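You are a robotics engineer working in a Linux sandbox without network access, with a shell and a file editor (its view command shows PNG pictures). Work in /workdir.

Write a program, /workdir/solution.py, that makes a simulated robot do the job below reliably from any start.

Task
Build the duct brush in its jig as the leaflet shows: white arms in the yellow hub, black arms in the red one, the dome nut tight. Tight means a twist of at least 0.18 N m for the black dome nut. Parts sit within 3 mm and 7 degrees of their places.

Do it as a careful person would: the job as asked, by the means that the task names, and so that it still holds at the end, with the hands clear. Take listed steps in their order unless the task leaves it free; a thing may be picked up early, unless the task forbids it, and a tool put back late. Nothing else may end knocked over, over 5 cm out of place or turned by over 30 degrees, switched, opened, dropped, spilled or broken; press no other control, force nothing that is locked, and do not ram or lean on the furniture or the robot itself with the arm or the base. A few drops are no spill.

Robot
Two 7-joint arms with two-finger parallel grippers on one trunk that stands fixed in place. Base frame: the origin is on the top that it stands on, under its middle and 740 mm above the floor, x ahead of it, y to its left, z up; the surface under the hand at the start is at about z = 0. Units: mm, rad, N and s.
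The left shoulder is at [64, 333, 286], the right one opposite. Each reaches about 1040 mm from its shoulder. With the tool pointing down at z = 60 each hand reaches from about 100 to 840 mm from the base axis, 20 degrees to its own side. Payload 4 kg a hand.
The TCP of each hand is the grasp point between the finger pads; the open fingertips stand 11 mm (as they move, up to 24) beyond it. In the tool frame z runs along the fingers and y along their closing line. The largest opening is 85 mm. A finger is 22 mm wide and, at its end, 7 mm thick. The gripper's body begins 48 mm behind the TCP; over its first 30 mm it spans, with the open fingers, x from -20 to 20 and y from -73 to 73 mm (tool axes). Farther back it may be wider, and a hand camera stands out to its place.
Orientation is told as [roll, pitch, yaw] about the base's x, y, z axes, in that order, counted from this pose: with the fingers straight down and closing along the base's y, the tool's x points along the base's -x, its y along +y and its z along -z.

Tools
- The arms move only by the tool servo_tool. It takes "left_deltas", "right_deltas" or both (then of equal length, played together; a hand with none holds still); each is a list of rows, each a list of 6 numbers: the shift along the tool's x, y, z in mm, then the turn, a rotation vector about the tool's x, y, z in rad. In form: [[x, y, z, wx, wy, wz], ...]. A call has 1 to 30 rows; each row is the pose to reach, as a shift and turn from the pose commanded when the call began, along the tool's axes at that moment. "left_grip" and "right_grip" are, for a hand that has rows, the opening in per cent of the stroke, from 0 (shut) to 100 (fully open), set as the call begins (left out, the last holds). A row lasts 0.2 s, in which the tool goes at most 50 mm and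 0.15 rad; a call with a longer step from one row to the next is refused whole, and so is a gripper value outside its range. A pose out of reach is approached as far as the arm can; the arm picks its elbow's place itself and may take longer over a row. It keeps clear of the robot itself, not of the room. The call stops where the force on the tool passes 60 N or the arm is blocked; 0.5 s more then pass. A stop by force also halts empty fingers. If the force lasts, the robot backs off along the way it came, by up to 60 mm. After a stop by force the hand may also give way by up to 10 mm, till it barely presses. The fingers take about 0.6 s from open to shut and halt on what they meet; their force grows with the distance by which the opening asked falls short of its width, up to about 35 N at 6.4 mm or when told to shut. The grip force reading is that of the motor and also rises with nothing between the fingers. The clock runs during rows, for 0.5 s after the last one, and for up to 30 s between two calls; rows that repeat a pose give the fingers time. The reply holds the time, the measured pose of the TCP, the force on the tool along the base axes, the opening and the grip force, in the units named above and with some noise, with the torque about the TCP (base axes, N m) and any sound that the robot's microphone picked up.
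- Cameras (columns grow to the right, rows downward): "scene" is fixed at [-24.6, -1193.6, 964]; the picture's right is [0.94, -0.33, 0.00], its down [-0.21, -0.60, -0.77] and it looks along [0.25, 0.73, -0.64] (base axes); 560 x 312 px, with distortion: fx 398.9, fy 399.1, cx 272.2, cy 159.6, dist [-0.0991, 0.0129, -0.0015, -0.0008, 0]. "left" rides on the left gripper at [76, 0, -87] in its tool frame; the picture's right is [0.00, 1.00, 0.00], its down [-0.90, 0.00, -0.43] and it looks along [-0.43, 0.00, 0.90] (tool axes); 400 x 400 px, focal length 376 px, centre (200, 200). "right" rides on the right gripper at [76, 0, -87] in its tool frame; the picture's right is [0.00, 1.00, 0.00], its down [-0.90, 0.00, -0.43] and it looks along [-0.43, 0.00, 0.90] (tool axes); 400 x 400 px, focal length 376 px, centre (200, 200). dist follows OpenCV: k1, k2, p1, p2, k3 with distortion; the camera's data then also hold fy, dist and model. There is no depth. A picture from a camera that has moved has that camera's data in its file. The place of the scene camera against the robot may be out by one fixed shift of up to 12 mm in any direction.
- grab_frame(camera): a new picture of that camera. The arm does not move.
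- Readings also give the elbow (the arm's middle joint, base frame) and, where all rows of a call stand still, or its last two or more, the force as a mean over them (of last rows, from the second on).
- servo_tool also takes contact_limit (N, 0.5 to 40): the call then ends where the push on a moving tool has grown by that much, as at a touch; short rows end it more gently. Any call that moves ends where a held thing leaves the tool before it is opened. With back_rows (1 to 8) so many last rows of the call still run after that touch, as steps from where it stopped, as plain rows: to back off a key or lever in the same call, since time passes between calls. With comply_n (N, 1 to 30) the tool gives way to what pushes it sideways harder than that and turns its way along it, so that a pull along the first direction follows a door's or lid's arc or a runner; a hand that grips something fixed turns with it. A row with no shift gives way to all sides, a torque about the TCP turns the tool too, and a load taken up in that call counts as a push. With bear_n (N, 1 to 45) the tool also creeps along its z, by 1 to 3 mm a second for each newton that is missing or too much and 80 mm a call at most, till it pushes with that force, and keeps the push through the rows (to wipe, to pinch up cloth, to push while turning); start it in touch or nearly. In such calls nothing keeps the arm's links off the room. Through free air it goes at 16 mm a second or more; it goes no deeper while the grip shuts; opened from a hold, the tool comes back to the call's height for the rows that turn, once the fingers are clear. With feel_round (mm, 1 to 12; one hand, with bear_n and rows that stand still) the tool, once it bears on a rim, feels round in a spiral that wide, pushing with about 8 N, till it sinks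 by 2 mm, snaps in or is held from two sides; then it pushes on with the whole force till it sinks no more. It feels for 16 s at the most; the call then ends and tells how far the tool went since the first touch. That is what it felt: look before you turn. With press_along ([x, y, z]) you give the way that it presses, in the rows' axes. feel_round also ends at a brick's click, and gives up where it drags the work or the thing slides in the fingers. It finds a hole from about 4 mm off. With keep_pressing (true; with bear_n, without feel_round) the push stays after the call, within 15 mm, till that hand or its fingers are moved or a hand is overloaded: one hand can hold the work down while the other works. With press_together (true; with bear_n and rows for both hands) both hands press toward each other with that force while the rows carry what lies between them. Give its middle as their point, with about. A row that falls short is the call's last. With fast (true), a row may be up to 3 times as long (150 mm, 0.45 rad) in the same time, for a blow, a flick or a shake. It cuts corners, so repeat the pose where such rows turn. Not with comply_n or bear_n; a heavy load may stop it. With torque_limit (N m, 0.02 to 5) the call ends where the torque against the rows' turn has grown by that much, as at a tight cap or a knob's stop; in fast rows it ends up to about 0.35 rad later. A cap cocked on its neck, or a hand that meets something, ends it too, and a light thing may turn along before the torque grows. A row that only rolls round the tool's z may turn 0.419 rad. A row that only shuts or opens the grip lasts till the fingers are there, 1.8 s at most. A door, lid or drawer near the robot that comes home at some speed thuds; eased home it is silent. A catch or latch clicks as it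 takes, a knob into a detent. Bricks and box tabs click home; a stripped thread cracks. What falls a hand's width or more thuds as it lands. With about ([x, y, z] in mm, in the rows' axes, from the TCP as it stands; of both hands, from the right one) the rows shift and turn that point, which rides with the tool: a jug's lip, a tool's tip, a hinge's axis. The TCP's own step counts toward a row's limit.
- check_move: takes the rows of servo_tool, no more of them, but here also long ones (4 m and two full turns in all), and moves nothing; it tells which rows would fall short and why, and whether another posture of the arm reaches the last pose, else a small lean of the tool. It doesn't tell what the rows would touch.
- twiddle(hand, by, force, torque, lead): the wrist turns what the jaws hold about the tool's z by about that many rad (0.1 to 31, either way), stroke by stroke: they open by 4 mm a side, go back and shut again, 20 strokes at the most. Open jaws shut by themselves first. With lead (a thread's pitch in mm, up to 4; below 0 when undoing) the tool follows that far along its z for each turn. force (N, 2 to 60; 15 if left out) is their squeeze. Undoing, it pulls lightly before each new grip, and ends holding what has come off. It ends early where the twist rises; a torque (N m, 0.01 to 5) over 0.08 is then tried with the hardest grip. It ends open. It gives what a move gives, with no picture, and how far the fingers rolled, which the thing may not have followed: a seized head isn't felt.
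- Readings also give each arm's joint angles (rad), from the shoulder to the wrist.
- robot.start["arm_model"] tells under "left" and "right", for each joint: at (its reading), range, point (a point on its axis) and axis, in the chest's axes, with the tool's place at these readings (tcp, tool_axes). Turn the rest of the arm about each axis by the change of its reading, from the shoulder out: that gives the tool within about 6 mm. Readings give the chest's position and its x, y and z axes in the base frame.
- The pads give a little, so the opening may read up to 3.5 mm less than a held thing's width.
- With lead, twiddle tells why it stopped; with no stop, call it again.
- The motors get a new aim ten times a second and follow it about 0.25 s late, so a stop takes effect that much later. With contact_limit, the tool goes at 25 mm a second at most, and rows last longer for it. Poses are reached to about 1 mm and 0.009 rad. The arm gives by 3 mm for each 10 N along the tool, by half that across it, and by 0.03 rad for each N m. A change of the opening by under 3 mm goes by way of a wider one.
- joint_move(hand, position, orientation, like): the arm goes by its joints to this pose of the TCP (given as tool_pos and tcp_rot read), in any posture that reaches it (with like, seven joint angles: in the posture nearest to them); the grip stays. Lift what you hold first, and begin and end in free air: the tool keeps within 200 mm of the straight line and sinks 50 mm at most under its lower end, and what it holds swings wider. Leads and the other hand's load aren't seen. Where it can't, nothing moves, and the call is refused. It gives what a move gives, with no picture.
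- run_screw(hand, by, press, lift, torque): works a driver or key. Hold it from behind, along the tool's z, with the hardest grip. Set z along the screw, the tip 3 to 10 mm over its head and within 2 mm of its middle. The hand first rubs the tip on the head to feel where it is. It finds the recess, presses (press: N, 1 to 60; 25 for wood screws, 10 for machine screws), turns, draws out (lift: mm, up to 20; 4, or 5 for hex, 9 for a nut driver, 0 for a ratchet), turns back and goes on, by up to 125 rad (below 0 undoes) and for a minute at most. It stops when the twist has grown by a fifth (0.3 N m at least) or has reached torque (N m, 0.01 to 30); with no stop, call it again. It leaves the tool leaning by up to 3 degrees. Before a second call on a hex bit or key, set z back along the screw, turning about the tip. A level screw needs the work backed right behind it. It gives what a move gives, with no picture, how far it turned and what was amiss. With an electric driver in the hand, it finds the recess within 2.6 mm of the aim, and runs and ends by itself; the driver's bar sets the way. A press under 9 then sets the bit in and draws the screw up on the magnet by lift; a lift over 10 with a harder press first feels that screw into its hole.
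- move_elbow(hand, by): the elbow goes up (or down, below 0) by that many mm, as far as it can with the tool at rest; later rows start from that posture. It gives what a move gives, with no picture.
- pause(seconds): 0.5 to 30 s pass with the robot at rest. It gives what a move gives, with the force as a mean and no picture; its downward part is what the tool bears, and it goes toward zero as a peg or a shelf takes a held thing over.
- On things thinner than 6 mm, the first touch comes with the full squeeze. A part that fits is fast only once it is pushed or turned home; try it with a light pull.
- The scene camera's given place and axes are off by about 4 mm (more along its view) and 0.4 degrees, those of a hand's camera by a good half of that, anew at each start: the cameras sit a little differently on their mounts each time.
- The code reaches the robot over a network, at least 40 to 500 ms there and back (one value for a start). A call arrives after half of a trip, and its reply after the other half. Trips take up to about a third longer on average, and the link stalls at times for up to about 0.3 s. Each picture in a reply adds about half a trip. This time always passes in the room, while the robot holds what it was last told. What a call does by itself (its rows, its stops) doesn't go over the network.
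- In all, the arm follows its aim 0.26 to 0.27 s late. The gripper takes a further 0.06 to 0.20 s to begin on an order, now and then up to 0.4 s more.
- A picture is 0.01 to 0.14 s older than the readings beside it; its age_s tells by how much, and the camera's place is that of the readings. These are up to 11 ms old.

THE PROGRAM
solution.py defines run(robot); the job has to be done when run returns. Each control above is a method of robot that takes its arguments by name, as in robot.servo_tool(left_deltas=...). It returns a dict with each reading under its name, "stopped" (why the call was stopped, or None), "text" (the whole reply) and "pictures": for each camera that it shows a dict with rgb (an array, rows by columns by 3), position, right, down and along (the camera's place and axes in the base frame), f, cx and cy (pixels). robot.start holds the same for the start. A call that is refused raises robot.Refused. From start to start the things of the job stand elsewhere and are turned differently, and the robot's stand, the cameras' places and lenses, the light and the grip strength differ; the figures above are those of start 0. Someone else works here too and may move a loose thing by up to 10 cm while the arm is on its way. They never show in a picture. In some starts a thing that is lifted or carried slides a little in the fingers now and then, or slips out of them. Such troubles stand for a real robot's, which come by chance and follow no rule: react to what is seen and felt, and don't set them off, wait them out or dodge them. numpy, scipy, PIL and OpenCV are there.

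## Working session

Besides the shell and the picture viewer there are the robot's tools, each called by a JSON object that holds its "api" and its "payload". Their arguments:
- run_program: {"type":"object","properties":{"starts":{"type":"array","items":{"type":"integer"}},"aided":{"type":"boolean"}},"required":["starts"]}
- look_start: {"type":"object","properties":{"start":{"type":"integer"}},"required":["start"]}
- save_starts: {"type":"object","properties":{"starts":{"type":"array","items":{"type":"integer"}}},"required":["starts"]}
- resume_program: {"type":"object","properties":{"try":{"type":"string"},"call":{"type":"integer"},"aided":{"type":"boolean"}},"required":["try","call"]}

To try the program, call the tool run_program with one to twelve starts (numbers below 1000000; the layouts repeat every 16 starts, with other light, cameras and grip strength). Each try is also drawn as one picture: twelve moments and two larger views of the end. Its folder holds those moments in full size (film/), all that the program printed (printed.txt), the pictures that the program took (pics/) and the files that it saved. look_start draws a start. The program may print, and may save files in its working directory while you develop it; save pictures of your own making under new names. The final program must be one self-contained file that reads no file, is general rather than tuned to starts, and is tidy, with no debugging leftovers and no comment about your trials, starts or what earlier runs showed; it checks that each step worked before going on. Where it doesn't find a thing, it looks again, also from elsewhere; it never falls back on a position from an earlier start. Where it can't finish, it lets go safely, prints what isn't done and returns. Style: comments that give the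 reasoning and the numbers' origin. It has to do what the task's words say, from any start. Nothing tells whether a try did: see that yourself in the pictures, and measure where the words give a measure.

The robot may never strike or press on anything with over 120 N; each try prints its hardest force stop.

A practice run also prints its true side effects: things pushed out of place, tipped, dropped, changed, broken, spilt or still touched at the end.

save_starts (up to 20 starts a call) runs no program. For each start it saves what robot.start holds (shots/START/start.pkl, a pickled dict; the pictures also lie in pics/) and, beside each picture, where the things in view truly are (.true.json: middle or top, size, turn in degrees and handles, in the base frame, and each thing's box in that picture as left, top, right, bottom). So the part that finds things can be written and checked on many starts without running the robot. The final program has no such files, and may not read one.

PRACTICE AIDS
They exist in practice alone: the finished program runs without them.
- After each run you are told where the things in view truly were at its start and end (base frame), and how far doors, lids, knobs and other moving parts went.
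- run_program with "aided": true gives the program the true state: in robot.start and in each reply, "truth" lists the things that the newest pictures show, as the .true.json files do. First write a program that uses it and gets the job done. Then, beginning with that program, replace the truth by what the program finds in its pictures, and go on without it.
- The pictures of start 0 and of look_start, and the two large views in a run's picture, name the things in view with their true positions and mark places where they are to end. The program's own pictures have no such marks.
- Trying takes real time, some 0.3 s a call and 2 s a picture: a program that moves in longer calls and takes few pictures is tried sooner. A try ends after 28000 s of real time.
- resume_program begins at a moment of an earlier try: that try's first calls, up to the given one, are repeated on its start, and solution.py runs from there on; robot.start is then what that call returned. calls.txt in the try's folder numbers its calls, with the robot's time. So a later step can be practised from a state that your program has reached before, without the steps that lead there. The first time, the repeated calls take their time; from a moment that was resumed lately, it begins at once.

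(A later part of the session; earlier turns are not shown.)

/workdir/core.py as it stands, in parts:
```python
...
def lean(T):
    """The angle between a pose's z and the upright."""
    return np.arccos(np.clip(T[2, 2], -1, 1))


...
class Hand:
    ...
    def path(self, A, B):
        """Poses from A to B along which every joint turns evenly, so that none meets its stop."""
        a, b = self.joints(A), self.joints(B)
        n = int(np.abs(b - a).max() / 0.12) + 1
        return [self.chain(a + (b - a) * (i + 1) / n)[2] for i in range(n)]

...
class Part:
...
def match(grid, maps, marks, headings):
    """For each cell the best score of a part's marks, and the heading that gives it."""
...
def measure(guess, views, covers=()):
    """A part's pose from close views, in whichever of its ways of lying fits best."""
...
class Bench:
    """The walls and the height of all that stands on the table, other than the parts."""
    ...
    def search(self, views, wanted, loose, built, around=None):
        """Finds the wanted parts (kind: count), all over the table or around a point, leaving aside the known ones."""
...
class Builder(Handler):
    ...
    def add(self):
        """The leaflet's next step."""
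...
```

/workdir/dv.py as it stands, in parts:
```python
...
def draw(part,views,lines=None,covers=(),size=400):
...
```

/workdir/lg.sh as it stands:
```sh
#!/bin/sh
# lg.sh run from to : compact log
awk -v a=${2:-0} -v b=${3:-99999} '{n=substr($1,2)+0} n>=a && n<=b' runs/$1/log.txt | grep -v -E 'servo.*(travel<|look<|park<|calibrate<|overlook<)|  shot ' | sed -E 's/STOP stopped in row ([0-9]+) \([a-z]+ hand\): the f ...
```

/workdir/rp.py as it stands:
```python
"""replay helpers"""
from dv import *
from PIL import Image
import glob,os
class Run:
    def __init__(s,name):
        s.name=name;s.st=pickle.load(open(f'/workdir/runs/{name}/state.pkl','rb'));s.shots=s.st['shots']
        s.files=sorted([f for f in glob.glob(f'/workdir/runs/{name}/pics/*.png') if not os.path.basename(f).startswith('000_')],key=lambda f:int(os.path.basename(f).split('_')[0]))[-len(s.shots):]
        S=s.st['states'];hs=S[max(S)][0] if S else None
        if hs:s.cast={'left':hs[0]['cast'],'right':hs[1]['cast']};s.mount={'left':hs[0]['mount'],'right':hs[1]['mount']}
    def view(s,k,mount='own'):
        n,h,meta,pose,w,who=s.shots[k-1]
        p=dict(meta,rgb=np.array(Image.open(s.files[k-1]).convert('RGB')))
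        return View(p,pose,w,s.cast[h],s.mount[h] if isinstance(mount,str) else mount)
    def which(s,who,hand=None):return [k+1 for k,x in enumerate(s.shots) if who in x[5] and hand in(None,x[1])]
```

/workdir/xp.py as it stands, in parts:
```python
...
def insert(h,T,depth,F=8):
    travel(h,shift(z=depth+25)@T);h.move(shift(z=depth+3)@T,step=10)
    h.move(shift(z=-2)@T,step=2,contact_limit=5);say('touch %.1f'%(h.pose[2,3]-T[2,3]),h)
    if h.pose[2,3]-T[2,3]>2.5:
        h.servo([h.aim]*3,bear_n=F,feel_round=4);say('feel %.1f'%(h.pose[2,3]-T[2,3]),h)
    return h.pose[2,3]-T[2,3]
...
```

View /workdir/v/o.png

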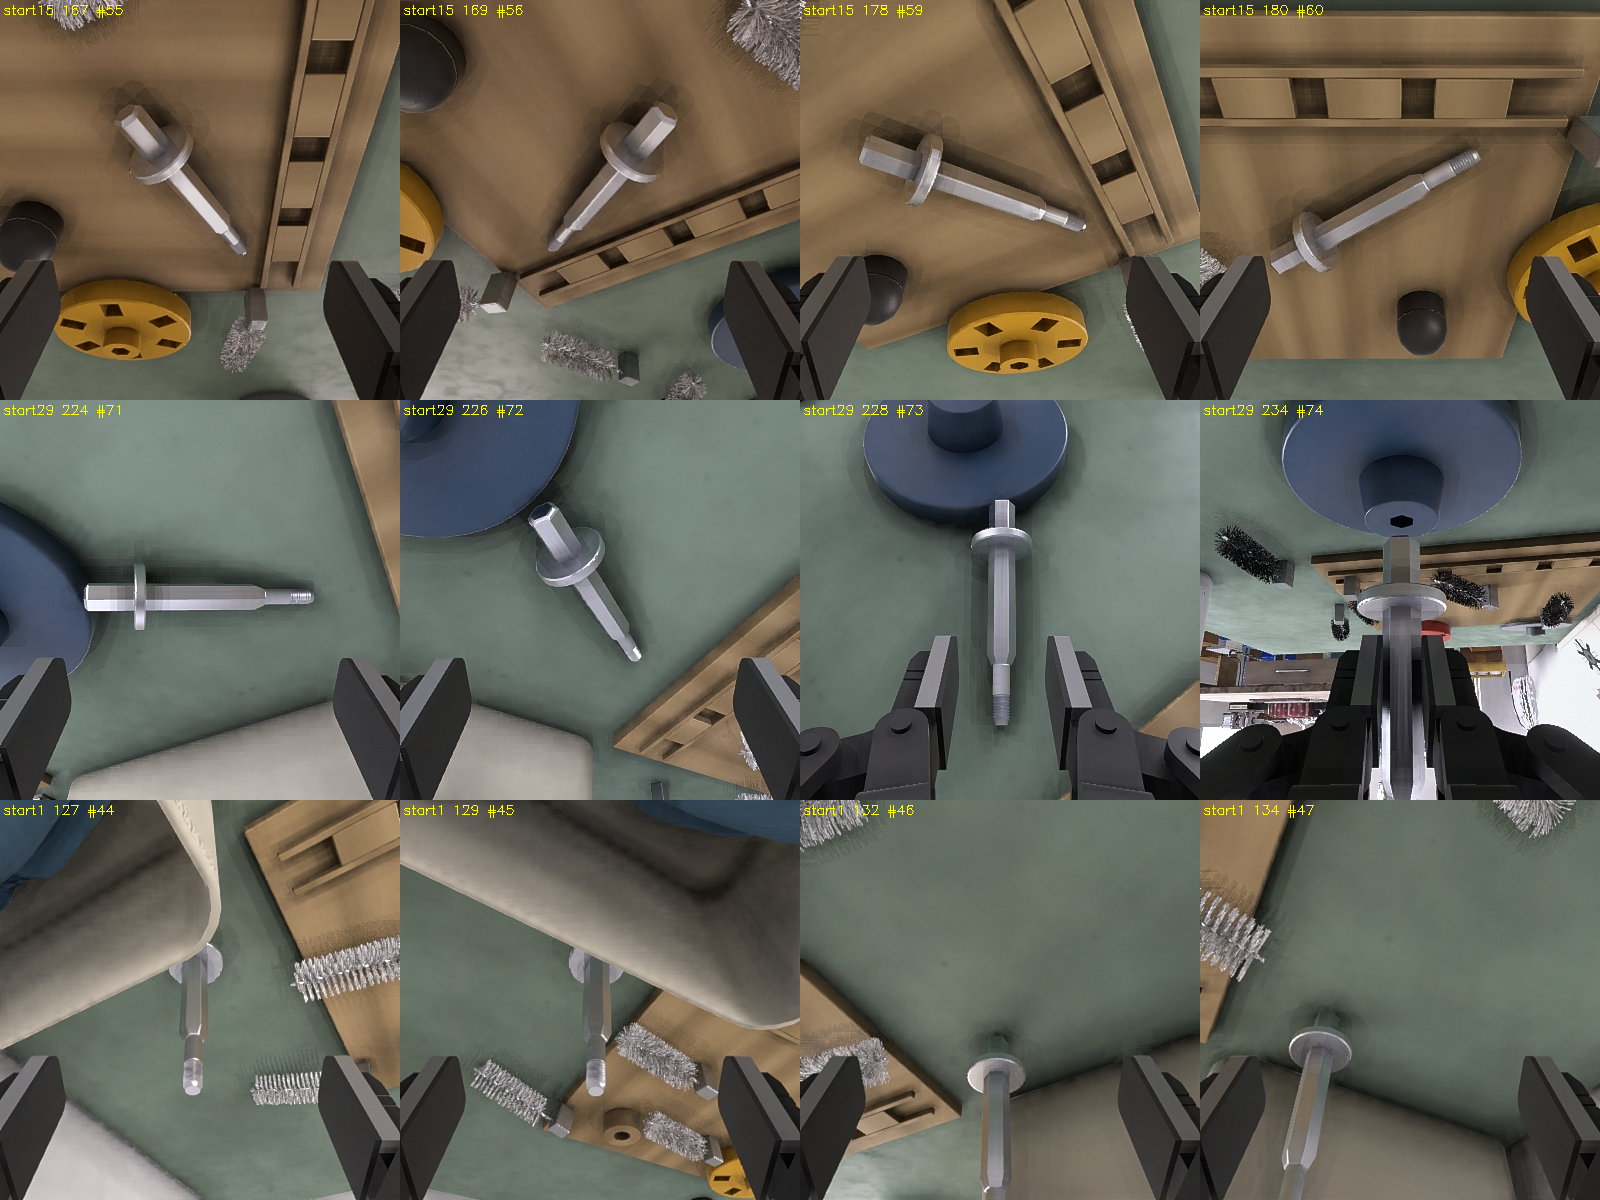

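```bash
cd /workdir && cat > v/arb.py <<'E'
import sys;sys.path.insert(0,'/workdir')
from rp import *
import re
# all recorded lying-arbor measures: (run, views, search pose, truth)
def cases():
    out=[]
    for f in sorted(glob.glob('runs/0[12]*_start*/log.txt')):
        name=f.split('/')[1]
        if int(name[:3])<16: continue
        R=None
        for l in open(f):
            m=re.match(r'\[(\d+) \d+\]\s+measure arbor \[(.*?)\] yaw (\S+) lean (\S+) sup (\S+).*TRUE yaw (\S+) tilt (\S+) d \[(.*?)\]',l)
            if m and float(m[7])>30:
                R=R or Run(name);n=int(m[1]);k=[i+1 for i,s in enumerate(R.shots) if s[0]<=n][-2:]
                if 'look' not in R.shots[k[0]-1][5]: continue
                mid=np.array(m[2].split(),float)-np.array(m[8].split(),float)
                out.append((name,n,R,k,mid,float(m[6]),float(m[7])))
    return out
if __name__=='__main__':
    ims=[];seen=set()
    for name,n,R,k,mid,yaw,tilt in cases():
        views=[R.view(i) for i in k]
        b=Bench([np.array([64,333,286.]),np.array([64,-333,286.])]);b.__dict__.update(R.st['bench'])
        S=R.st['states'];st=S[max(c for c in S if c<=n)]
        g=b.search(views,{'arbor':1},[Part(*p) for p in st[2] if p[0]!='arbor'],[Part(*p) for p in st[3]],mid)
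        if not g: print(name,n,'not found');continue
        r=measure(g[0],views)
        print(name,n,'guess d',(g[0].middle-mid).round(1),'d',(r.middle-mid).round(1),'tilt %.0f/%.0f'%(np.degrees(lean(r.pose)),tilt),'sup %.2f'%r.support)
        if name not in seen or n==180: ims+=draw(r,views);seen.add(name)
    while len(ims)%4: ims.append(ims[0]*0)
    cv2.imwrite('v/o.png',np.vstack([np.hstack(ims[j:j+4]) for j in range(0,min(len(ims),12),4)]))
E
python v/arb.py | awk 'NR<=14 || NR%4==0'
```

```text
016_start4 140 guess d [ 8.  -2.7  0.5] d [ 0.2 -0.  -0.6] tilt 99/98 sup 0.54
019_start4 95 guess d [ 2.  -1.2  0.5] d [ 0.3 -0.1  0.1] tilt 98/98 sup 0.55
020_start1 97 guess d [15.5 26.  35.5] d [17.1 28.3 29.1] tilt 0/79 sup 0.18
020_start15 135 guess d [ 5.  35.  43.5] d [ 2.  43.2 34.6] tilt 0/82 sup 0.41
020_start15 169 guess d [-7.3 -4.2 -0.5] d [-7.5 -3.8 -1.5] tilt 98/98 sup 0.31
020_start15 173 guess d [-8.1 -4.5 -0.5] d [-13.5   2.3 -11.5] tilt 96/98 sup 0.43
020_start15 180 guess d [-3.6 -3.  -0.5] d [-3.   0.8 -5.5] tilt 97/98 sup 0.46
020_start15 184 guess d [-3.6 -4.5 -0.5] d [-4.7  1.4 -7.4] tilt 97/98 sup 0.48
020_start15 188 guess d [-3.6 -3.  -0.5] d [-4.5  1.6 -7.4] tilt 97/98 sup 0.46
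020_start15 192 guess d [-3.6 -3.  -0.5] d [-1.8  0.5 -4. ] tilt 98/98 sup 0.45
020_start15 196 guess d [-3.6 -3.  -0.5] d [-3.4  1.6 -6.7] tilt 98/98 sup 0.52
020_start15 200 guess d [-3.6 -4.5 -0.5] d [-4.5  1.3 -7.2] tilt 97/98 sup 0.48
020_start15 204 guess d [-3.6 -3.  -0.5] d [-4.7  2.1 -8.1] tilt 97/98 sup 0.56
020_start15 208 guess d [-3.6 -4.5 -0.5] d [-3.   1.1 -5.7] tilt 98/98 sup 0.49
020_start15 216 guess d [-3.6 -3.  -0.5] d [-3.1  1.2 -5.8] tilt 98/98 sup 0.49
020_start29 294 guess d [ 4.   4.1 -1.5] d [-1.2  4.5 -5.7] tilt 96/96 sup 0.48
020_start29 325 guess d [ 2.5  5.6 -1.5] d [-1.6  5.8 -8.9] tilt 97/96 sup 0.55
020_start29 341 guess d [ 2.5  5.6 -1.5] d [-1.3  4.7 -7.4] tilt 97/96 sup 0.55
```

View /workdir/v/o.png

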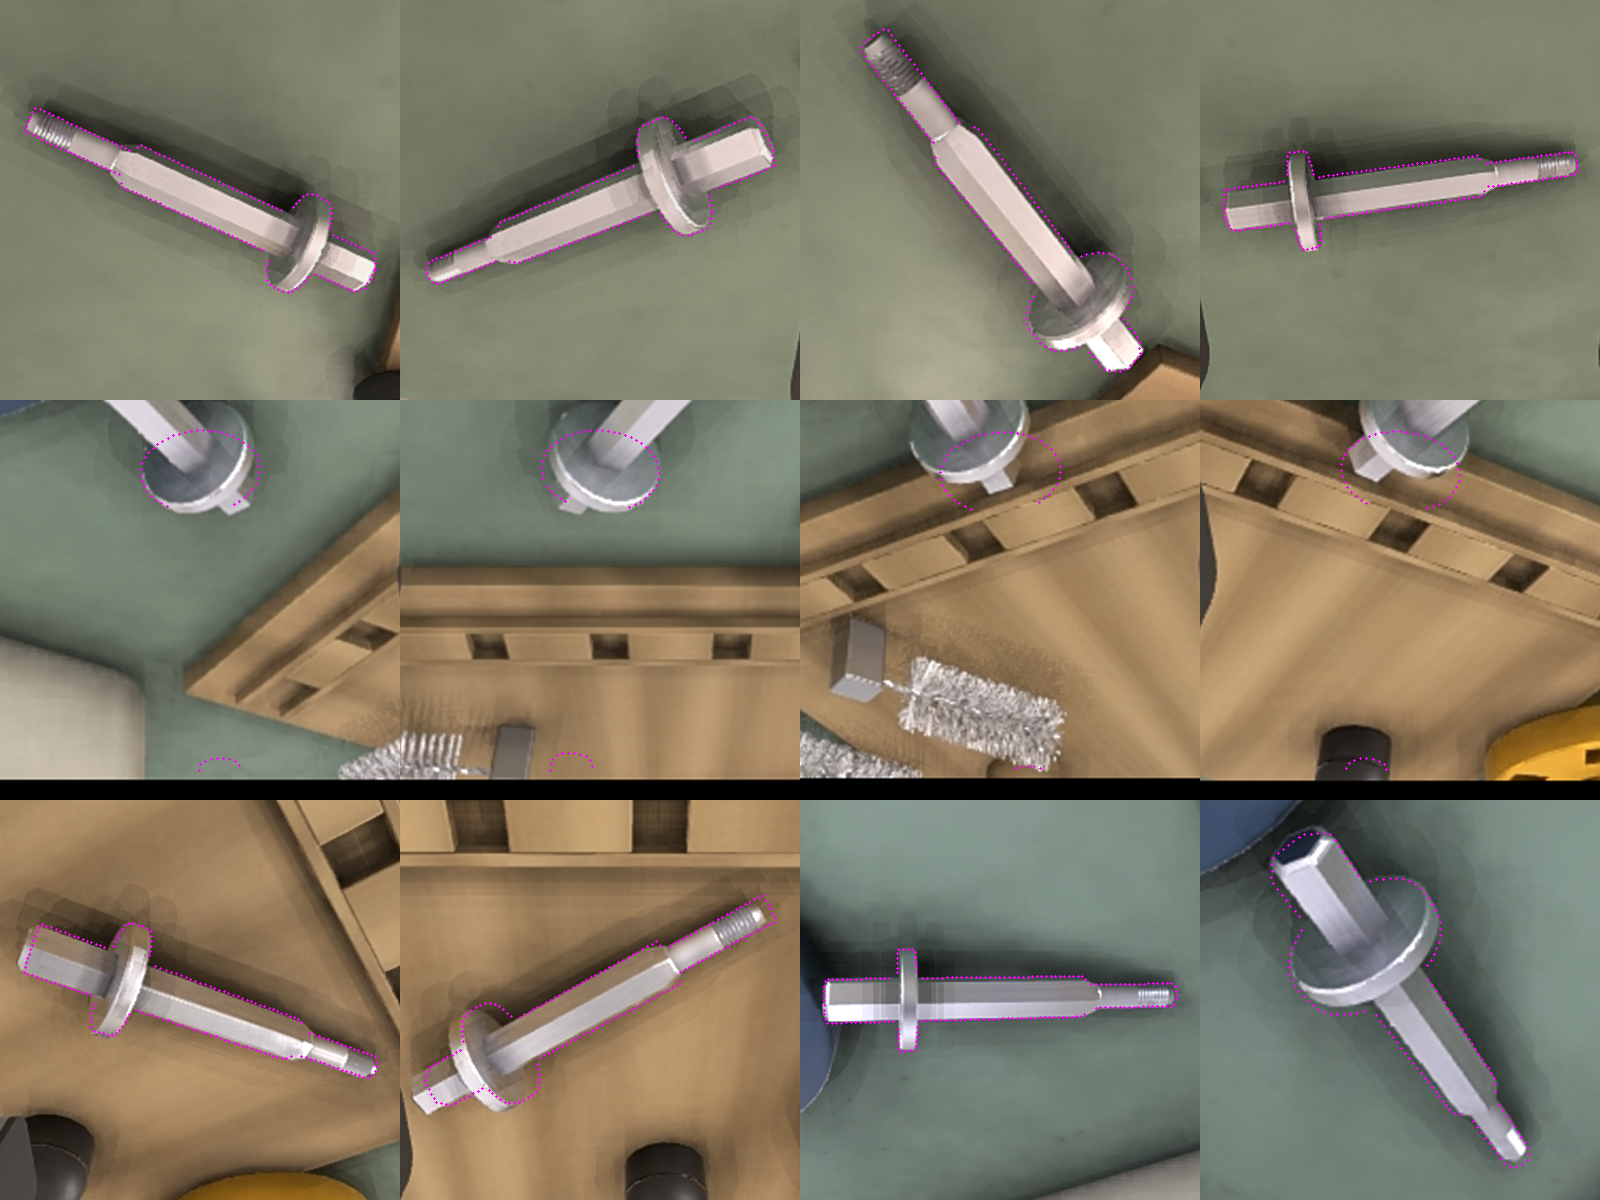

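```bash
cd /workdir && echo == 10; grep -E "ASTRAY|TROUBLE|UNBUILD|FORCED|SET ASIDE|HAND OVER|measure black|search \{'black" runs/020_start10/log.txt | awk '{n=substr($1,2)+0} n>=560' | cut -c1-185 | sed -E 's/ +/ /g' | head -52; echo == 7;  W=200 ./lg.sh 020_start7 1125 1166 | head -40
```

```text
== 10
[566 1228] search {'black': 1} []
[568 1233] search {'black': 1} []
[585 1269] ASTRAY black 7 views [ 388.3 -126.3 14.8] black [460.3 -76.1 46.4] yaw -153.4 lean 91.5 sup 0.81 | NEAR [459.0, -75.0, 48.0] yaw -115.0 tilt 90
[585 1269] SET ASIDE black [460.3 -76.1 46.4] yaw -153.4 lean 91.5 sup 0.00
[601 1323] search {'black': 1} ['black[ 361. -261.]0.86']
[601 1323] measure black [ 361.8 -263. 23.2] yaw 149.1 lean 0.0 sup 0.80 moved [ 0.9 -1.6 -0.5] | TRUE yaw 149.0 tilt 0 d [ 0.8 -2. -0.8]
[606 1338] search {'black': 1} ['black[ 433. -189.]0.89']
[606 1338] measure black [ 432.4 -185.9 23.9] yaw -90.1 lean 0.0 sup 0.83 moved [-0.6 3.1 0.1] | TRUE yaw -90.0 tilt 0 d [ 0.4 -0.9 -0.1]
[629 1386] search {'black': 1} ['black[ 162. -138.]0.83']
[629 1386] measure black [ 160.8 -138.8 14.5] yaw 177.7 lean 0.0 sup 0.81 moved [-1.3 -0.7 -0.3] | TRUE yaw 179.0 tilt 0 d [ 0.8 1.2 -0.5]
[654 1431] search {'black': 1} ['black[ 256. -214.]0.85']
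[654 1431] measure black [ 254.8 -216.1 23.6] yaw 80.5 lean 0.0 sup 0.83 moved [-1.2 -2.4 -0.2] | TRUE yaw 80.0 tilt 0 d [-1.2 -0.1 -0.4]
[665 1452] FORCED DROP black 13 [336.2 32. 188.9] [ -8.9 -29.3]
[665 1452] TROUBLE the black arm has slipped out of the fingers still_held<add<build
[684 1493] ASTRAY black 7 views [375.2 31.9 14.8] None
[684 1493] TROUBLE the black arm is not where it was locate<rescue<add
[717 1554] search {'black': 1} ['black[184. 136.]0.73']
[717 1554] measure black [187.6 129.9 15.4] yaw 139.5 lean 89.9 sup 0.88 moved [ 3.8 -6.2 0.7] | TRUE yaw 140.0 tilt 90 d [ 1.6 -2.1 -0.6]
[723 1565] HAND OVER
[735 1596] TROUBLE the fingers shut to 0 mm on the black arm close_on<hand_over<take
[749 1640] search {'black': 1} ['black[367. 290.]0.79']
[749 1640] measure black [369.5 285.5 24.8] yaw -177.7 lean 89.9 sup 0.83 moved [ 2.9 -5. 1. ] | TRUE yaw -178.0 tilt 90 d [ 1.5 -1.5 -0.2]
[756 1661] HAND OVER
[778 1729] TROUBLE the black arm has slipped out of the fingers still_held<seat<add
[797 1764] ASTRAY black 6 views [379. 36.8 14.8] black [304.8 34.2 94.9] yaw 177.8 lean 11.2 sup 0.51 | NEAR [304.0, 36.0, 94.0] yaw -177.0 tilt 0
[797 1764] SET ASIDE black [304.8 34.2 94.9] yaw 177.8 lean 11.2 sup 0.00
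[802 1777] TROUBLE the fingers shut to 0 mm on the black arm close_on<reach_for<pick
[812 1789] measure black [305.7 35.1 98.4] yaw 179.3 lean 91.8 sup 0.53 moved [0.8 1. 3.5] | TRUE yaw 180.0 tilt 0 d [ 0.7 -3.9 4.4]
[816 1800] measure black [306. 38.4 94.1] yaw 179.3 lean 0.0 sup 0.78 moved [ 0.3 3.3 -4.3] | TRUE yaw 180.0 tilt 0 d [ 1. -0.6 0.1]
[837 1845] search {'black': 1} ['black[ 360. -260.]0.85']
[837 1845] measure black [ 361.8 -262.9 23.2] yaw 149.0 lean 0.0 sup 0.81 moved [ 1.9 -2.4 -0.5] | TRUE yaw 149.0 tilt 0 d [ 0.8 -1.9 -0.8]
[857 1887] ASTRAY black 1 views [699.1 640.6 14.8] None
[857 1887] TROUBLE the black arm is not where it was locate<fetch<add
[890 1949] ASTRAY black 1 views [699.1 640.6 14.8] None
[890 1949] TROUBLE the black arm is not where it was locate<fetch<add
[922 2008] ASTRAY black 1 views [699.1 640.6 14.8] None
[922 2008] TROUBLE the black arm is not where it was locate<fetch<add
[955 2070] ASTRAY black 1 views [699.1 640.6 14.8] None
[955 2070] TROUBLE the black arm is not where it was locate<fetch<add
[987 2130] ASTRAY black 1 views [699.1 640.6 14.8] None
[987 2130] TROUBLE the black arm is not where it was locate<fetch<add
[1020 2192] ASTRAY black 1 views [699.1 640.6 14.8] None
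[1020 2192] TROUBLE the black arm is not where it was locate<fetch<add
[1051 2250] ASTRAY black 1 views [699.1 640.6 14.8] None
[1051 2250] TROUBLE the black arm is not where it was locate<fetch<add
[1084 2314] ASTRAY black 1 views [699.1 640.6 14.8] None
[1084 2314] TROUBLE the black arm is not where it was locate<fetch<add
[1116 2374] ASTRAY black 1 views [699.1 640.6 14.8] None
[1116 2374] TROUBLE the black arm is not where it was locate<fetch<add
[1149 2437] ASTRAY black 1 views [699.1 640.6 14.8] None
[1149 2437] TROUBLE the black arm is not where it was locate<fetch<add
[1180 2496] ASTRAY black 1 views [699.1 640.6 14.8] None
== 7
[1127 2513] fit follow<review_arms red [381.4 25.7 89. ] yaw -99.9 lean 0.0 sup 0.88 moved [-0.2 -0.3 -0. ] | TRUE yaw -41.0 tilt 0 d [ 0.4 0.7 -1. ]
[1127 2513] fit follow<inspect<review_arms red [381.4 25.7 89. ] yaw -100.1 lean 0.0 sup 0.86 moved [-0. -0. -0.] | TRUE yaw -41.0 tilt 0 d [ 0.4 0.7 -1. ]
[1127 2513] fit inspect<review_arms black [454.9 11.3 94.9] yaw -10.5 lean 0.0 sup 0.91 moved [-0.4 -1.2 1.2] | TRUE yaw -11.0 tilt 0 d [-1.1 1.3 0.9]
[1127 2513] fit follow<inspect<review_arms red [381.4 25.6 89. ] yaw -100.1 lean 0.0 sup 0.89 moved [ 0. -0. -0.] | TRUE yaw -41.0 tilt 0 d [ 0.4 0.6 -1. ]
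[1127 2513] fit inspect<review_arms black [430.3 82. 94.9] yaw 49.7 lean 0.0 sup 0.98 moved [ 0.5 -1. 1.1] | TRUE yaw 48.0 tilt 0 d [-1.7 -0. 0.9]
[1127 2513] fit follow<inspect<review_arms red [381.4 25.7 89. ] yaw -100.2 lean 0.0 sup 0.89 moved [-0. 0. -0.] | TRUE yaw -41.0 tilt 0 d [ 0.4 0.7 -1. ]
[1127 2513] fit inspect<review_arms black [356.6 96. 94.7] yaw 109.8 lean 0.0 sup 0.96 moved [ 0.6 -0.2 1. ] | TRUE yaw 109.0 tilt 0 d [-0.4 -1. 0.7]
[1127 2513] fit follow<inspect<review_arms red [381.4 25.7 89. ] yaw -100.2 lean 0.0 sup 0.88 moved [-0. 0. -0.] | TRUE yaw -41.0 tilt 0 d [ 0.4 0.7 -1. ]
[1127 2513] fit inspect<review_arms black [307.5 39.4 94.5] yaw 169.9 lean 0.0 sup 1.00 moved [-0.1 0.5 0.8] | TRUE yaw 171.0 tilt 0 d [0.5 0.4 0.5]
[1127 2513] fit follow<inspect<review_arms red [381.4 25.7 89. ] yaw -100.1 lean 0.0 sup 0.87 moved [-0. -0. -0.] | TRUE yaw -41.0 tilt 0 d [ 0.4 0.7 -1. ]
[1127 2513] fit inspect<review_arms black [405.5 -45.5 94.6] yaw -70.6 lean 0.0 sup 0.95 moved [-1.4 -0.6 0.9] | TRUE yaw -72.0 tilt 0 d [0.5 1.5 0.6]
[1127 2513] fit follow<inspect<review_arms red [381.4 25.7 89. ] yaw -100.2 lean 0.0 sup 0.89 moved [ 0. -0. -0.] | TRUE yaw -41.0 tilt 0 d [ 0.4 0.7 -1. ]
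[1127 2513] fit inspect<review_arms black [332.7 -31.3 94.6] yaw -130.3 lean 0.0 sup 0.98 moved [-0.3 0.3 0.9] | TRUE yaw -131.0 tilt 0 d [1.7 0.7 0.6]
[1131 2524] search {'disc': 1} ['disc[ 419. -416.]0.97']
[1131 2524] measure disc [ 412.5 -416.5 17. ] yaw 0.0 lean 11.3 sup 0.74 moved [-6.5 0. -0.5] | TRUE yaw -71.0 tilt 11 d [-0.5 0.5 -0. ]
[1132 2528] servo r 11 [ 412.8 -430.1 83.2] F [-0.4 -0.1 0.1] w 44.4 {'right_grip': 51.8} drive<reach_for<pick
[1133 2528] fit reach_for<pick disc [ 412.6 -416.8 17. ] yaw 0.3 lean 11.3 sup 0.93 moved [ 0.1 -0.3 0. ] | TRUE yaw -71.0 tilt 11 d [-0.4 0.2 0. ]
[1133 2528] close_on right disc cost 0.0 slack 0.30 tilt 11
[1134 2530] servo r 9 [ 411.2 -420.9 39.1] F [-1.2 1.1 0. ] w 44.4 {'contact_limit': 5} close_on<reach_for<pick
[1135 2532] servo r 1 [ 411.7 -420.7 39.2] F [ 0.2 0. -1.4] w 26.1 {'right_grip': 0.0} grip<close_on<reach_for
[1136 2534] servo r 4 [ 411.2 -421.2 64.8] F [ 0.6 -0.8 -0.3] w 26.1 pick
[1138 2538] fit check_hold<line_up disc [353.5 -7.1 159.5] yaw 79.7 lean 0.1 sup 0.81 moved [0.3 1.1 0.7] | TRUE yaw -71.0 tilt 11 d [-59.5 409.9 142.5]
[1138 2538] fit follow<line_up red [381.5 26. 89. ] yaw -100.4 lean 0.0 sup 0.97 moved [0.1 0.3 0. ] | TRUE yaw -41.0 tilt 0 d [ 0.5 1. -1. ]
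[1139 2540] servo r 5 [380.2 24.6 174.7] F [ 0.1 0.7 -0.4] w 26.1 line_up
[1140 2543] servo r 12 [380.4 22.7 134.7] F [-0.5 -0.8 1.4] w 26.1 {'contact_limit': 6} TOUCH seat
[1140 2543] seated [-0.2 -1.2 1.4] turn 0.1
[1141 2544] servo r 1 [380.5 22.7 134.6] F [0.2 0.4 0.2] w 34.7 {'right_grip': 41.2} grip<let_go
[1142 2545] servo r 4 [381.2 23.4 164.9] F [-0.3 0.4 0.1] w 34.7 let_go
[1147 2553] fit inspect disc [381.2 24.2 112.3] yaw 87.3 lean 0.1 sup 0.72 moved [-0.3 -1.8 0.8] 
[1147 2553] STEP add ['nut'] cpu 182
[1152 2568] search {'nut': 1} ['nut[438. 454.]0.90']
[1152 2568] measure nut [433.5 455. 15.6] yaw -0.0 lean 0.0 sup 0.93 moved [-4.5 0.5 -0.4] 
[1153 2574] servo l 19 [433.9 454.7 71.4] F [0.6 0.5 0.6] w 49.1 {'left_grip': 58.1} drive<reach_for<pick
[1154 2574] fit reach_for<pick nut [433.6 454.9 15.6] yaw -0.0 lean 0.0 sup 0.93 moved [ 0.1 -0.1 0. ] 
[1154 2574] close_on left nut cost 0.0 slack 0.20 tilt 0
[1155 2576] servo l 9 [433.1 455. 26.6] F [-0.4 -0.1 0.4] w 49.1 {'contact_limit': 5} close_on<reach_for<pick
[1156 2578] servo l 1 [433.8 454.7 27.2] F [-0.1 0.2 0.3] w 31.6 {'left_grip': 0.0} grip<close_on<reach_for
[1157 2579] servo l 4 [434. 454.7 51.4] F [-0.3 -0.2 -0.1] w 31.6 pick
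[1159 2584] fit check_hold<line_up nut [364.5 70.1 169.2] yaw -99.9 lean 1.9 sup 0.94 moved [ 1. -1.6 2. ] 
[1159 2584] fit follow<line_up disc [382.4 23.4 111.5] yaw 79.7 lean 0.0 sup 0.76 moved [ 1.1 -0.8 0. ] 
```

```bash
cd /workdir && W=260 ./lg.sh 020_start7 1160 1166 | head -14; grep "search all" runs/020_start10/log.txt | tail -3 | cut -c1-200; grep walls runs/020_start10/log.txt;  echo == 12; grep -n -B6 -A2 "fell short" runs/020_start12/log.txt | cut -c1-220; echo == 4; grep -B8 -A1 "met nothing" runs/020_start4/log.txt | cut -c1-220;  grep -B4 -A1 "does not sit in the fingers" runs/020_start4/log.txt | cut -c1-200
```

```text
[1160 2586] servo l 5 [381.8 27.1 169.2] F [ 0. -0.3 0.4] w 31.6 line_up
[1161 2588] servo l 6 [381.8 25.8 155.5] F [-0.2 -0.7 1.3] w 31.6 {'contact_limit': 6} TOUCH seat
[1161 2588] seated [ 0.2 -1.3 2.8] turn 0.1
[1162 2653] twidd l 0 [381.4 25.8 153.8] F [ 0.5 0. -0.7] w 46.1 {'by': 25, 'lead': 1.2, 'force': 15, 'torque': 0.3} twiddle<tighten
[1163 2714] twidd l 0 [381.9 27.1 153.2] F [0.5 0.7 0. ] w 46.1 {'by': 25, 'lead': 1.2, 'force': 15, 'torque': 0.3} twiddle<tighten
[1164 2770] twidd l 0 [381.1 26. 152.7] F [-0.2 -0.9 0.9] w 46.3 {'by': 25, 'lead': 1.2, 'force': 15, 'torque': 0.3} STOP the twist at the wrist rose to the torque asked for twiddle<tighten
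[1165 2771] servo l 1 [381.1 26. 152.7] F [-0.8 1. -0.1] w 40.5 {'left_grip': 47.5} grip<let_go
[1166 2773] servo l 4 [380.8 26.8 182.8] F [ 0.5 -0.6 0. ] w 40.5 let_go
[1166 2773] TROUBLE the left hand has no clear way up park<look<inspect
[1166 2773] TROUBLE the left hand has no clear way up park<look<locate
[1166 2773] TROUBLE the left hand has no clear way up park<look<locate
[1166 2773] TROUBLE the left hand has no clear way up park<look<locate
[1166 2773] TROUBLE the left hand has no clear way up park<look<locate
[1166 2773] TROUBLE the left hand has no clear way up park<look<locate
[1143 2420]   search all ['disc[ 426. -376.]0.93', 'nut[648. 444.]0.90', 'black[699. 641.]0.56']
[1175 2481]   search all ['disc[ 426. -378.]0.93', 'nut[648. 444.]0.90', 'black[699. 641.]0.55']
[1207 2543]   search all ['disc[ 426. -376.]0.93', 'nut[648. 444.]0.90', 'black[699. 641.]0.55']
[29 59]   walls [  746. -2000.   650.]
[73 154]   walls [  744. -2000.   650.]
== 12
1103-[861 2289]    servo l 25 [ 210.3 -231.8  104.1] F [-0.7 -0.6  0.3] w 84.6 J3 -0.45 el 45    drive<look<locate
1104-[862 2289]    shot 239 left [ 210.3 -231.8  104.1] age 0.025 look<locate<fetch
1105-[862 2289]   search {'black': 1} ['black[ 205. -226.]0.71']
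1106-[862 2289]   measure black [ 205.3 -222.5   15.2] yaw 176.6 lean 89.7 sup 0.77 moved [0.5 3.1 0.4]  | TRUE yaw 177.0 tilt 90 d [ 0.3  0.5 -0.8]
1107-[864 2299]    servo l 30 [ 166.4 -223.2  303.5] F [-0.1 -0.3 -0.5] w 42.1 J3 -0.73 el 86 {'left_grip': 49.4}   drive<reach_for<pick
1108-[865 2301]    servo l 8 [ 166.9 -223.6  178. ] F [ 0.2 -0.4  0.2] w 42.1 J3 -0.68 el 62 {'left_grip': 49.4}   drive<reach_for<pick
1109:[865 2301] TROUBLE the left hand was stopped: the arm fell short drive<reach_for<pick
1110-[867 2305]    servo l 4 [ 168.1 -222.9  324.6] F [-0.5  0.7  0.4] w 42.1 J3 -0.71 el 88    look<locate<fetch
1111-[868 2311]    servo l 23 [ 196.6 -224.1  322.7] F [ 0.2  0.3 -0.3] w 85.2 J3 -0.26 el 85 {'left_grip': 100.0}   drive<look<locate
== 4
[983 2356]   fit check_hold<line_up<add black [ 411.  -107.6  165.8] yaw 62.4 lean 0.5 sup 0.23 moved [0.2 0.4 0. ]  | TRUE yaw 63.0 tilt 1 d [-1.  -4.6 -0.2]
[983 2356]   fit check_hold<line_up<add black [ 413.8 -102.4  165.7] yaw 62.4 lean 0.5 sup 0.17 moved [-0.3 -0.6 -0.1]  | TRUE yaw 63.0 tilt 1 d [ 1.8  0.6 -0.3]
[983 2356]   fit follow<line_up<add red [ 375.4 -180.3   89. ] yaw -27.7 lean 0.0 sup 0.95 moved [ 0.4 -1.2  0. ]  | TRUE yaw -28.0 tilt 0 d [ 0.4 -1.3 -1. ]
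[984 2358]    servo l 5 [ 390.9 -146.7  137.3] F [ 0.9 -0.2  0.8] w 12.0 J3 -0.36 el 117    line_up<add<build
[985 2360]    servo l 7 [ 392.  -148.1  128.5] F [ 0.1  1.7 -0.2] w 12.0 J3 -0.36 el 115 {'contact_limit': 6} STOP stopped in row 5 (left hand): the force on the tool changed by as much as was asked; the commanded pose n
[986 2378]    servo l 3 [ 392.  -144.4  116.7] F [-5.7 -6.6  7.1] w 12.0 J3 -0.37 el 122 {'bear_n': 8, 'feel_round': 4}   press<seat<add
[987 2379]    servo l 1 [ 392.3 -144.3  116.6] F [-5.4 -9.   5.5] w 12.0 J3 -0.37 el 123    seat<add<build
[988 2380]    servo l 2 [ 392.5 -144.5  116.6] F [-5.5 -6.5  9.5] w 12.0 J3 -0.37 el 119 {'contact_limit': 6}   seat<add<build
[988 2380] TROUBLE the black arm met nothing at its place seat<add<build
[990 2384]    servo l 13 [212.  -71.3  59.2] F [-0.1  0.3 -0.8] w 12.0 J3 -0.47 el 123    drive<travel<put_down
[250 581]    shot 73 left [ 409.6 -160.3  189.2] age 0.021 line_up<add<build
[250 581]   fit check_hold<line_up<add white [ 444.5 -140.5  165.2] yaw 29.7 lean 0.2 sup 0.38 moved [0.6 0.3 0.1]  | TRUE yaw 30.0 tilt 1 d [-0.5 -0.5  0.2]
[250 581]   fit check_hold<line_up<add white [ 440.9 -142.5  165.1] yaw 29.7 lean 0.2 sup 0.01 moved [-0. -0.  0.]  | TRUE yaw 30.0 tilt 1 d [-4.1 -2.5  0.1]
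[250 581]   fit check_hold<line_up<add white [ 447.  -139.   165.1] yaw 29.7 lean 0.2 sup 0.00 moved [0. 0. 0.]  | TRUE yaw 30.0 tilt 1 d [2.  1.  0.1]
[250 581] TROUBLE the white arm does not sit in the fingers as it should check_hold<line_up<add
[252 585]    servo l 13 [205.1 -79.4  62.4] F [-0.1  0.4  0.2] w 11.9 J3 -0.49 el 123    drive<travel<put_down
```

```bash
cd /workdir && grep -E "ASTRAY|TROUBLE|UNBUILD|FORCED|SET ASIDE|HAND OVER|measure nut|search \{'nut" runs/020_start18/log.txt | awk '/FORCED DROP nut/{f=1} f' | cut -c1-175 | sed -E 's/ +/ /g' | head -24; grep -m1 -B8 "fell short" runs/020_start18/log.txt | cut -c1-200; grep "fell short" runs/020_start18/log.txt | cut -c1-100 | head -3
```

```text
[1290 2822] FORCED DROP nut 17 [ 240.6 -164.5 178. ] [-33. 135.3]
[1290 2822] TROUBLE the dome nut has slipped out of the fingers still_held<add<build
[1316 2865] ASTRAY nut 5 views [ 240.3 -164.7 16. ] nut [ 285.9 -109. 113.5] yaw 0.0 lean 0.0 sup 0.07
[1316 2865] TROUBLE the dome nut is not where it was locate<rescue<add
[1350 2933] search {'nut': 1} ['nut[183. 25.]0.90']
[1350 2933] measure nut [180.8 24.4 15.1] yaw 93.1 lean 103.5 sup 0.81 moved [-2.2 -0.6 -0.8] 
[1350 2933] SET ASIDE nut [180.8 24.4 15.1] yaw 93.1 lean 103.5 sup 0.00
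[1350 2933] TROUBLE no hand can get at the dome nut set_aside<fetch<add
[1356 2942] search {'nut': 1} ['nut[183. 22.]0.83']
[1356 2942] measure nut [180.9 24.3 14.9] yaw 127.0 lean 103.7 sup 0.74 moved [-2. 2.3 -1. ] 
[1356 2942] UNBUILD disc [ 261. -118.4 111.5] yaw 98.5 lean 0.0 sup 0.00
[1356 2942] SET ASIDE disc [ 261. -118.4 111.5] yaw 98.5 lean 0.0 sup 0.00
[1378 2991] search {'nut': 1} ['nut[183. 22.]0.84']
[1378 2991] measure nut [180.9 24.3 15. ] yaw 126.7 lean 104.2 sup 0.75 moved [-1.9 2.5 -1. ] 
[1378 2991] UNBUILD black [215.9 -58.9 93.7] yaw 128.3 lean 0.0 sup 0.00
[1378 2991] SET ASIDE black [215.9 -58.9 93.7] yaw 128.3 lean 0.0 sup 0.00
[1395 3026] search {'nut': 1} ['nut[184. 25.]0.84']
[1395 3026] measure nut [181.4 24.9 15.3] yaw 127.3 lean 103.4 sup 0.74 moved [-3.1 0.1 -0.7] 
[1395 3026] UNBUILD black [290.1 -48. 93.7] yaw 68.3 lean 0.0 sup 0.00
[1395 3026] SET ASIDE black [290.1 -48. 93.7] yaw 68.3 lean 0.0 sup 0.00
[1411 3054] search {'nut': 1} ['nut[182. 27.]0.84']
[1411 3054] measure nut [181.1 24.5 15.2] yaw 92.6 lean 101.9 sup 0.65 moved [-0.8 -2.4 -0.8] 
[1411 3054] UNBUILD black [ 188.2 -128.6 93.7] yaw -171.7 lean 0.0 sup 0.00
[1411 3054] SET ASIDE black [ 188.2 -128.6 93.7] yaw -171.7 lean 0.0 sup 0.00
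[6302 12785]    shot 1411 right [ 248.3 -170.7  214.5] age 0.021 look<inspect<add
[6304 12790]    servo r 19 [ 267.9 -152.4  214.6] F [-0.6  0.3  0.3] w 84.8 J3 1.77 el -334    drive<look<inspect
[6305 12790]    shot 1412 right [ 267.9 -152.4  214.6] age 0.037 look<inspect<add
[6305 12790]   fit follow<inspect<add red [ 260.2 -117.6   89. ] yaw -80.1 lean 0.0 sup 0.88 moved [0.3 0.4 0. ]  | TRUE yaw -80.0 tilt 0 d [-0.8  0.4 -1. ]
[6305 12790]   fit inspect<add<build black [ 233.8 -188.    93.3] yaw -110.0 lean 0.0 sup 0.98 moved [-0.6  0.1 -0.4]  | TRUE yaw -109.0 tilt 0 d [-1.2  1.  -0.7]
[6306 12796]    joint r 0 [ 267.3 -152.   214.8] F [0.5 0.8 0.2] w 84.8 J3 1.93 el -323    swing<straighten<add
[6306 12796] STEP add ['black'] cpu 891
[6308 12799]    servo r 14 [346.5 -31.9 209.5] F [ 0.4 -0.3  0.1] w 84.8 J3 1.61 el -344    drive<look<locate
[6308 12799] TROUBLE the right hand was stopped: the arm fell short drive<look<locate
[6308 12799] TROUBLE the right hand was stopped: the arm fell short drive<look<locate
[6309 12800] TROUBLE the right hand was stopped: the arm fell short drive<look<locate
[6310 12802] TROUBLE the right hand was stopped: the arm fell short drive<look<locate
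```

```bash
cd /workdir && grep -h -E "fit check_offer" runs/020_start*/log.txt | awk '{k=$1 $2; if(k!=p){p=k; n=0}; n++; if(n==1)print}' | sed -E 's/fit check_offer<hand_over<take//; s/ +/ /g' | cut -c1-150 | head -30; W=190 ./lg.sh 020_start10 723 735 | grep -v drive;  W=190 ./lg.sh 020_start10 756 778 | grep -v -E "drive|check_offer"
```

```text
[586 1490] white [293.9 -91.2 106.4] yaw 0.9 lean 52.8 sup 0.68 moved [-1.6 -0. 1.2] | TRUE yaw 1.0 tilt 52 d [-2.1 -0.2 1.4]
[929 2374] white [ 336.4 -210.6 86.3] yaw -178.7 lean 36.6 sup 0.65 moved [ 0.3 -1.2 -1.7] | TRUE yaw -178.0 tilt 38 d [ 0.4 0.4 -0.7]
[528 1135] black [ 315.8 -189.8 93.9] yaw 0.3 lean 65.2 sup 0.62 moved [ 0.2 -1. 0.3] | TRUE yaw 1.0 tilt 65 d [-1.2 -1.8 0.9]
[730 1588] black [344.3 111.1 163.6] yaw 175.7 lean 38.6 sup 0.24 moved [ 0.7 -0.3 0.2] | TRUE yaw -158.0 tilt 15 d [ -3.7 -13.9 12.6]
[763 1682] black [ 377.4 -214.8 100.3] yaw 2.5 lean 36.1 sup 0.51 moved [-0.5 -1.8 -0.8] | TRUE yaw 2.0 tilt 36 d [-0.6 -0.8 -0.7]
[284 724] white [416. 104.1 87.9] yaw 157.5 lean 51.9 sup 0.57 moved [ 0.9 0. -0.8] | TRUE yaw 159.0 tilt 48 d [ 2. -0.9 -1.1]
[475 1205] black [396.9 91.2 93.8] yaw -1.1 lean 65.4 sup 0.57 moved [-0.9 -0.1 -1.3] | TRUE yaw -2.0 tilt 65 d [-1.1 1.2 -0.2]
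[571 1478] black [419.4 9.4 97.6] yaw -179.5 lean 42.1 sup 0.65 moved [-2.1 -0.2 0.8] | TRUE yaw -179.0 tilt 44 d [-0.6 0.4 -0.4]
[884 2353] black [328.4 82.6 141.5] yaw 154.7 lean 51.5 sup 0.61 moved [-0.4 -0.6 -0.9] | TRUE yaw 154.0 tilt 52 d [-0.6 -0.4 -1.5]
[916 2439] black [378. -92.1 155.6] yaw 0.4 lean 59.4 sup 0.67 moved [ 0.4 -0.7 0.4] | TRUE yaw -1.0 tilt 60 d [ 0. -0.1 -0.4]
[575 1217] black [302.3 -18.8 100.8] yaw 23.1 lean 51.8 sup 0.60 moved [1.1 1.6 1.7] | TRUE yaw 22.0 tilt 50 d [0.3 1.2 1.8]
[612 1328] white [330.1 82.4 91.8] yaw 170.7 lean 47.2 sup 0.57 moved [-1.7 -1.5 0.1] | TRUE yaw 170.0 tilt 47 d [-0.9 -0.6 -0.2]
[1097 2433] black [411. 23.7 87.7] yaw -135.0 lean 44.6 sup 0.54 moved [1. 0.1 0. ] | TRUE yaw -135.0 tilt 45 d [ 2. 0.7 -0.3]
[1199 2647] black [380.7 219.4 109.2] yaw -15.4 lean 48.0 sup 0.44 moved [ 1.1 -1.4 -0.2] | TRUE yaw -12.0 tilt 46 d [-0.3 -1.6 0.2]
[112 266] arbor [398.6 -22.9 108. ] yaw -1.5 lean 50.4 sup 0.67 moved [ 0.5 0.2 -0. ] | TRUE yaw -2.0 tilt 52 d [ 0.6 -0.9 -0. ]
[479 1126] white [420.7 -13.8 102.8] yaw -179.1 lean 35.7 sup 0.62 moved [ 0.6 -0.4 0.3] | TRUE yaw -179.0 tilt 37 d [ 1.7 0.2 -0.2]
[604 1472] white [332.9 6.2 91.4] yaw -179.4 lean 38.7 sup 0.65 moved [ 1.1 -0.1 0.3] | TRUE yaw -179.0 tilt 38 d [ 1.9 0.2 -0.6]
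[832 1999] white [381.7 113.7 104.5] yaw 2.1 lean 36.1 sup 0.46 moved [ 1.3 0.4 -0.3] | TRUE yaw 1.0 tilt 37 d [-0.3 -1.3 -0.5]
[678 1491] black [ 341.7 -234. 81.6] yaw 135.6 lean 32.5 sup 0.67 moved [ 1.7 0.4 -0.3] | TRUE yaw 137.0 tilt 33 d [ 0.7 0. -0.4]
[804 1771] black [ 296.6 -190.5 223.4] yaw 1.8 lean 37.7 sup 0.49 moved [0.7 0.5 0.2] | TRUE yaw 1.0 tilt 39 d [-1.4 0.5 0.4]
[901 1992] black [ 385.6 -206.1 101.9] yaw -19.1 lean 58.9 sup 0.62 moved [ 3.8 -0.2 0.9] | TRUE yaw -20.0 tilt 58 d [ 2.6 -1.1 -1.1]
[960 2146] black [ 295.4 -204.3 107.5] yaw -1.3 lean 51.7 sup 0.31 moved [0.8 2. 2.5] | TRUE yaw 0.0 tilt 134 d [-9.6 2.7 1.5]
[991 2208] black [ 423.5 -208.2 97.5] yaw 178.8 lean 44.0 sup 0.58 moved [1. 0.4 1.2] | TRUE yaw 180.0 tilt 45 d [ 1.5 -0.2 0.5]
[723 1565] servo r 4 [179.6 147. 61.5] F [0. 0.3 0. ] w 23.5 pick
[723 1565] HAND OVER
[730 1588] fit check_offer<hand_over black [344.3 111.1 163.6] yaw 175.7 lean 38.6 sup 0.24 moved [ 0.7 -0.3 0.2] | TRUE yaw -158.0 tilt 15 d [ -3.7 -13.9 12.6]
[730 1588] fit check_offer<hand_over black [343.8 107.3 168.2] yaw 168.3 lean 40.3 sup 0.12 moved [ 1.7 -0.7 1.2] | TRUE yaw -158.0 tilt 15 d [ -4.2 -17.7 17.2]
[730 1588] fit check_offer<hand_over black [345. 114.3 158.6] yaw -171.0 lean 35.8 sup 0.28 moved [ 1.3 -0.5 -1. ] | TRUE yaw -158.0 tilt 15 d [ -3. -10.7 7.6]
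[731 1590] servo l 5 [359. 149.5 231.4] F [ 0.2 0.2 -0.3] w 29.8 {'contact_limit': 5} hand_over
[731 1590] close_on left black cost 0.0 slack 0.28 tilt 38
[732 1592] servo l 10 [373.2 123.6 196.4] F [ 0.1 -1.3 -0.1] w 29.8 {'contact_limit': 5} close_on<hand_over
[733 1594] servo l 1 [373.2 123.7 196.3] F [-0.8 0.1 -0.6] w 0.2 {'left_grip': 0.0} grip<close_on<hand_over
[734 1595] servo l 1 [373.2 123.7 196.3] F [-0.7 -0.6 0.2] w 30.2 {'left_grip': 35.1} grip<close_on<hand_over
[735 1596] servo l 4 [360. 148.6 232. ] F [-0.1 -0.9 -0.5] w 30.2 close_on<hand_over
[735 1596] TROUBLE the fingers shut to 0 mm on the black arm close_on<hand_over
[756 1661] servo l 4 [351.5 285.7 70.3] F [ 0. -0.5 0.1] w 23.6 pick
[756 1661] HAND OVER
[764 1684] servo r 5 [ 339.4 -257.8 155.2] F [ 0.1 -0.4 0.2] w 30.7 {'contact_limit': 5} hand_over
[764 1684] close_on right black cost 0.0 slack 0.55 tilt 36
[765 1686] servo r 9 [ 338.9 -231.3 119.3] F [-0.5 -0.1 -0.2] w 30.7 {'contact_limit': 5} close_on<hand_over
[766 1688] servo r 1 [ 338.7 -231. 119.5] F [-0.3 1.7 0.4] w 12.2 {'right_grip': 0.0} grip<close_on<hand_over
[767 1688] servo l 1 [ 399.5 -199.8 109.5] F [ 0. -0.1 -0.1] w 40.2 {'left_grip': 47.1} grip<let_go<hand_over
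[768 1691] servo l 8 [ 399.8 -134.1 135.5] F [-0.5 0.2 0.8] w 40.2 let_go<hand_over
[773 1709] fit check_hold<line_up black [297.5 25.6 164.2] yaw -169.8 lean 0.0 sup 0.06 moved [-0.6 -0.1 0.1] | TRUE yaw -170.0 tilt 3 d [-0.5 -0.4 5.2]
[773 1709] fit check_hold<line_up black [300.7 26.1 164.3] yaw -169.8 lean 0.0 sup 0.46 moved [-0.9 -0.2 0.1] | TRUE yaw -170.0 tilt 3 d [2.7 0.1 5.3]
[773 1709] fit check_hold<line_up black [293.8 25. 164.3] yaw -169.8 lean 0.0 sup 0.12 moved [-0.9 -0.2 0.1] | TRUE yaw -170.0 tilt 3 d [-4.2 -1. 5.3]
[773 1709] fit follow<line_up red [381. 38.2 89. ] yaw -20.0 lean 0.0 sup 0.95 moved [ 0.8 -2. 0. ] | TRUE yaw -80.0 tilt 0 d [ 1. -0.8 -1. ]
[774 1711] servo r 5 [343.6 31.6 138.1] F [-0.1 -1.4 -0.9] w 12.2 line_up
[775 1712] servo r 7 [344.3 32.4 124.5] F [ 0.6 -0.3 2. ] w 12.2 {'contact_limit': 6} TOUCH seat
[776 1727] servo r 3 [340. 36.4 127.1] F [ 0.4 -0.6 1.4] w 0.0 {'bear_n': 8, 'feel_round': 4} STOP stopped in row 3 (right hand): the held thing left the tool; the commanded pose is now the 
[777 1728] servo r 1 [339.9 36.4 128. ] F [ 0. 0. -0.3] w 0.0 seat
[778 1729] servo r 4 [340. 36.8 127.1] F [0.1 0.3 1.6] w 0.0 {'contact_limit': 6} TOUCH seat
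[778 1729] TROUBLE the black arm has slipped out of the fingers still_held<seat
```

```bash
cd /workdir && grep -E " shot " runs/020_start10/log.txt | awk '{n=substr($1,2)+0} n>=722 && n<=780 {print $1,$NF}' | tr '\n' ' '; grep -E " shot " runs/020_start10/log.txt | awk '{n=substr($1,2)+0} n>=1180 {print $1,$5,$6,$7,$8,$9}' | tr '\n' ' '; W=190 ./lg.sh 020_start10 586 600 | grep -v drive
```

```text
[729 check_offer<hand_over<take [730 check_offer<hand_over<take [747 look<locate<fetch [749 look<locate<fetch [753 reach_for<pick<take [762 check_offer<hand_over<take [763 check_offer<hand_over<take [773 line_up<add<build [1180 left [637.4 533.6 254.4] age [1183 left [488.8 110.4 368.7] age [1185 left [316.6 110.3 383.1] age [1187 left [316.2 330.3 381.7] age [1189 left [489.8 330.2 368.6] age [1191 left [488.5 476.9 369.1] age [1193 left [315.2 475.4 382.8] age [1197 right [ 489.1 -109.3 369.1] [1199 right [ 317.1 -109.8 384. [1201 right [ 315.8 -330.3 382.7] [1203 right [ 489.7 -329.4 368.1] [1205 right [ 489.6 -435.9 369. [1207 right [ 316.3 -435.8 383.4] [1210 left [651.6 561.6 140.2] age [1212 left [637.6 533.3 255.9] age [587 1288] close_on left black cost 2.2 slack 0.81 tilt 43
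[588 1290] servo l 10 [447.9 -86.5 89.3] F [ 0.3 -0.3 0.6] w 41.7 {'contact_limit': 5} close_on<reach_for<pick
[589 1292] servo l 1 [447.9 -86.3 90. ] F [ 0.3 -0.7 -0.6] w 23.6 {'left_grip': 0.0} grip<close_on<reach_for
[590 1293] servo l 4 [448.9 -86.7 114.7] F [ 0. -1. -0.1] w 23.6 pick<set_aside
[592 1302] servo l 10 [ 319.9 -241.1 36.3] F [-0.4 0.9 0.6] w 23.2 {'contact_limit': 4} TOUCH put_down<set_aside<rescue
[593 1303] servo l 1 [ 320.6 -240.9 37.4] F [1.5 0.6 2.5] w 39.7 {'left_grip': 47.1} grip<let_go<put_down
[594 1305] servo l 5 [ 286.9 -230.5 64.9] F [ 0.4 -0.3 0.3] w 40.4 let_go<put_down<set_aside
```

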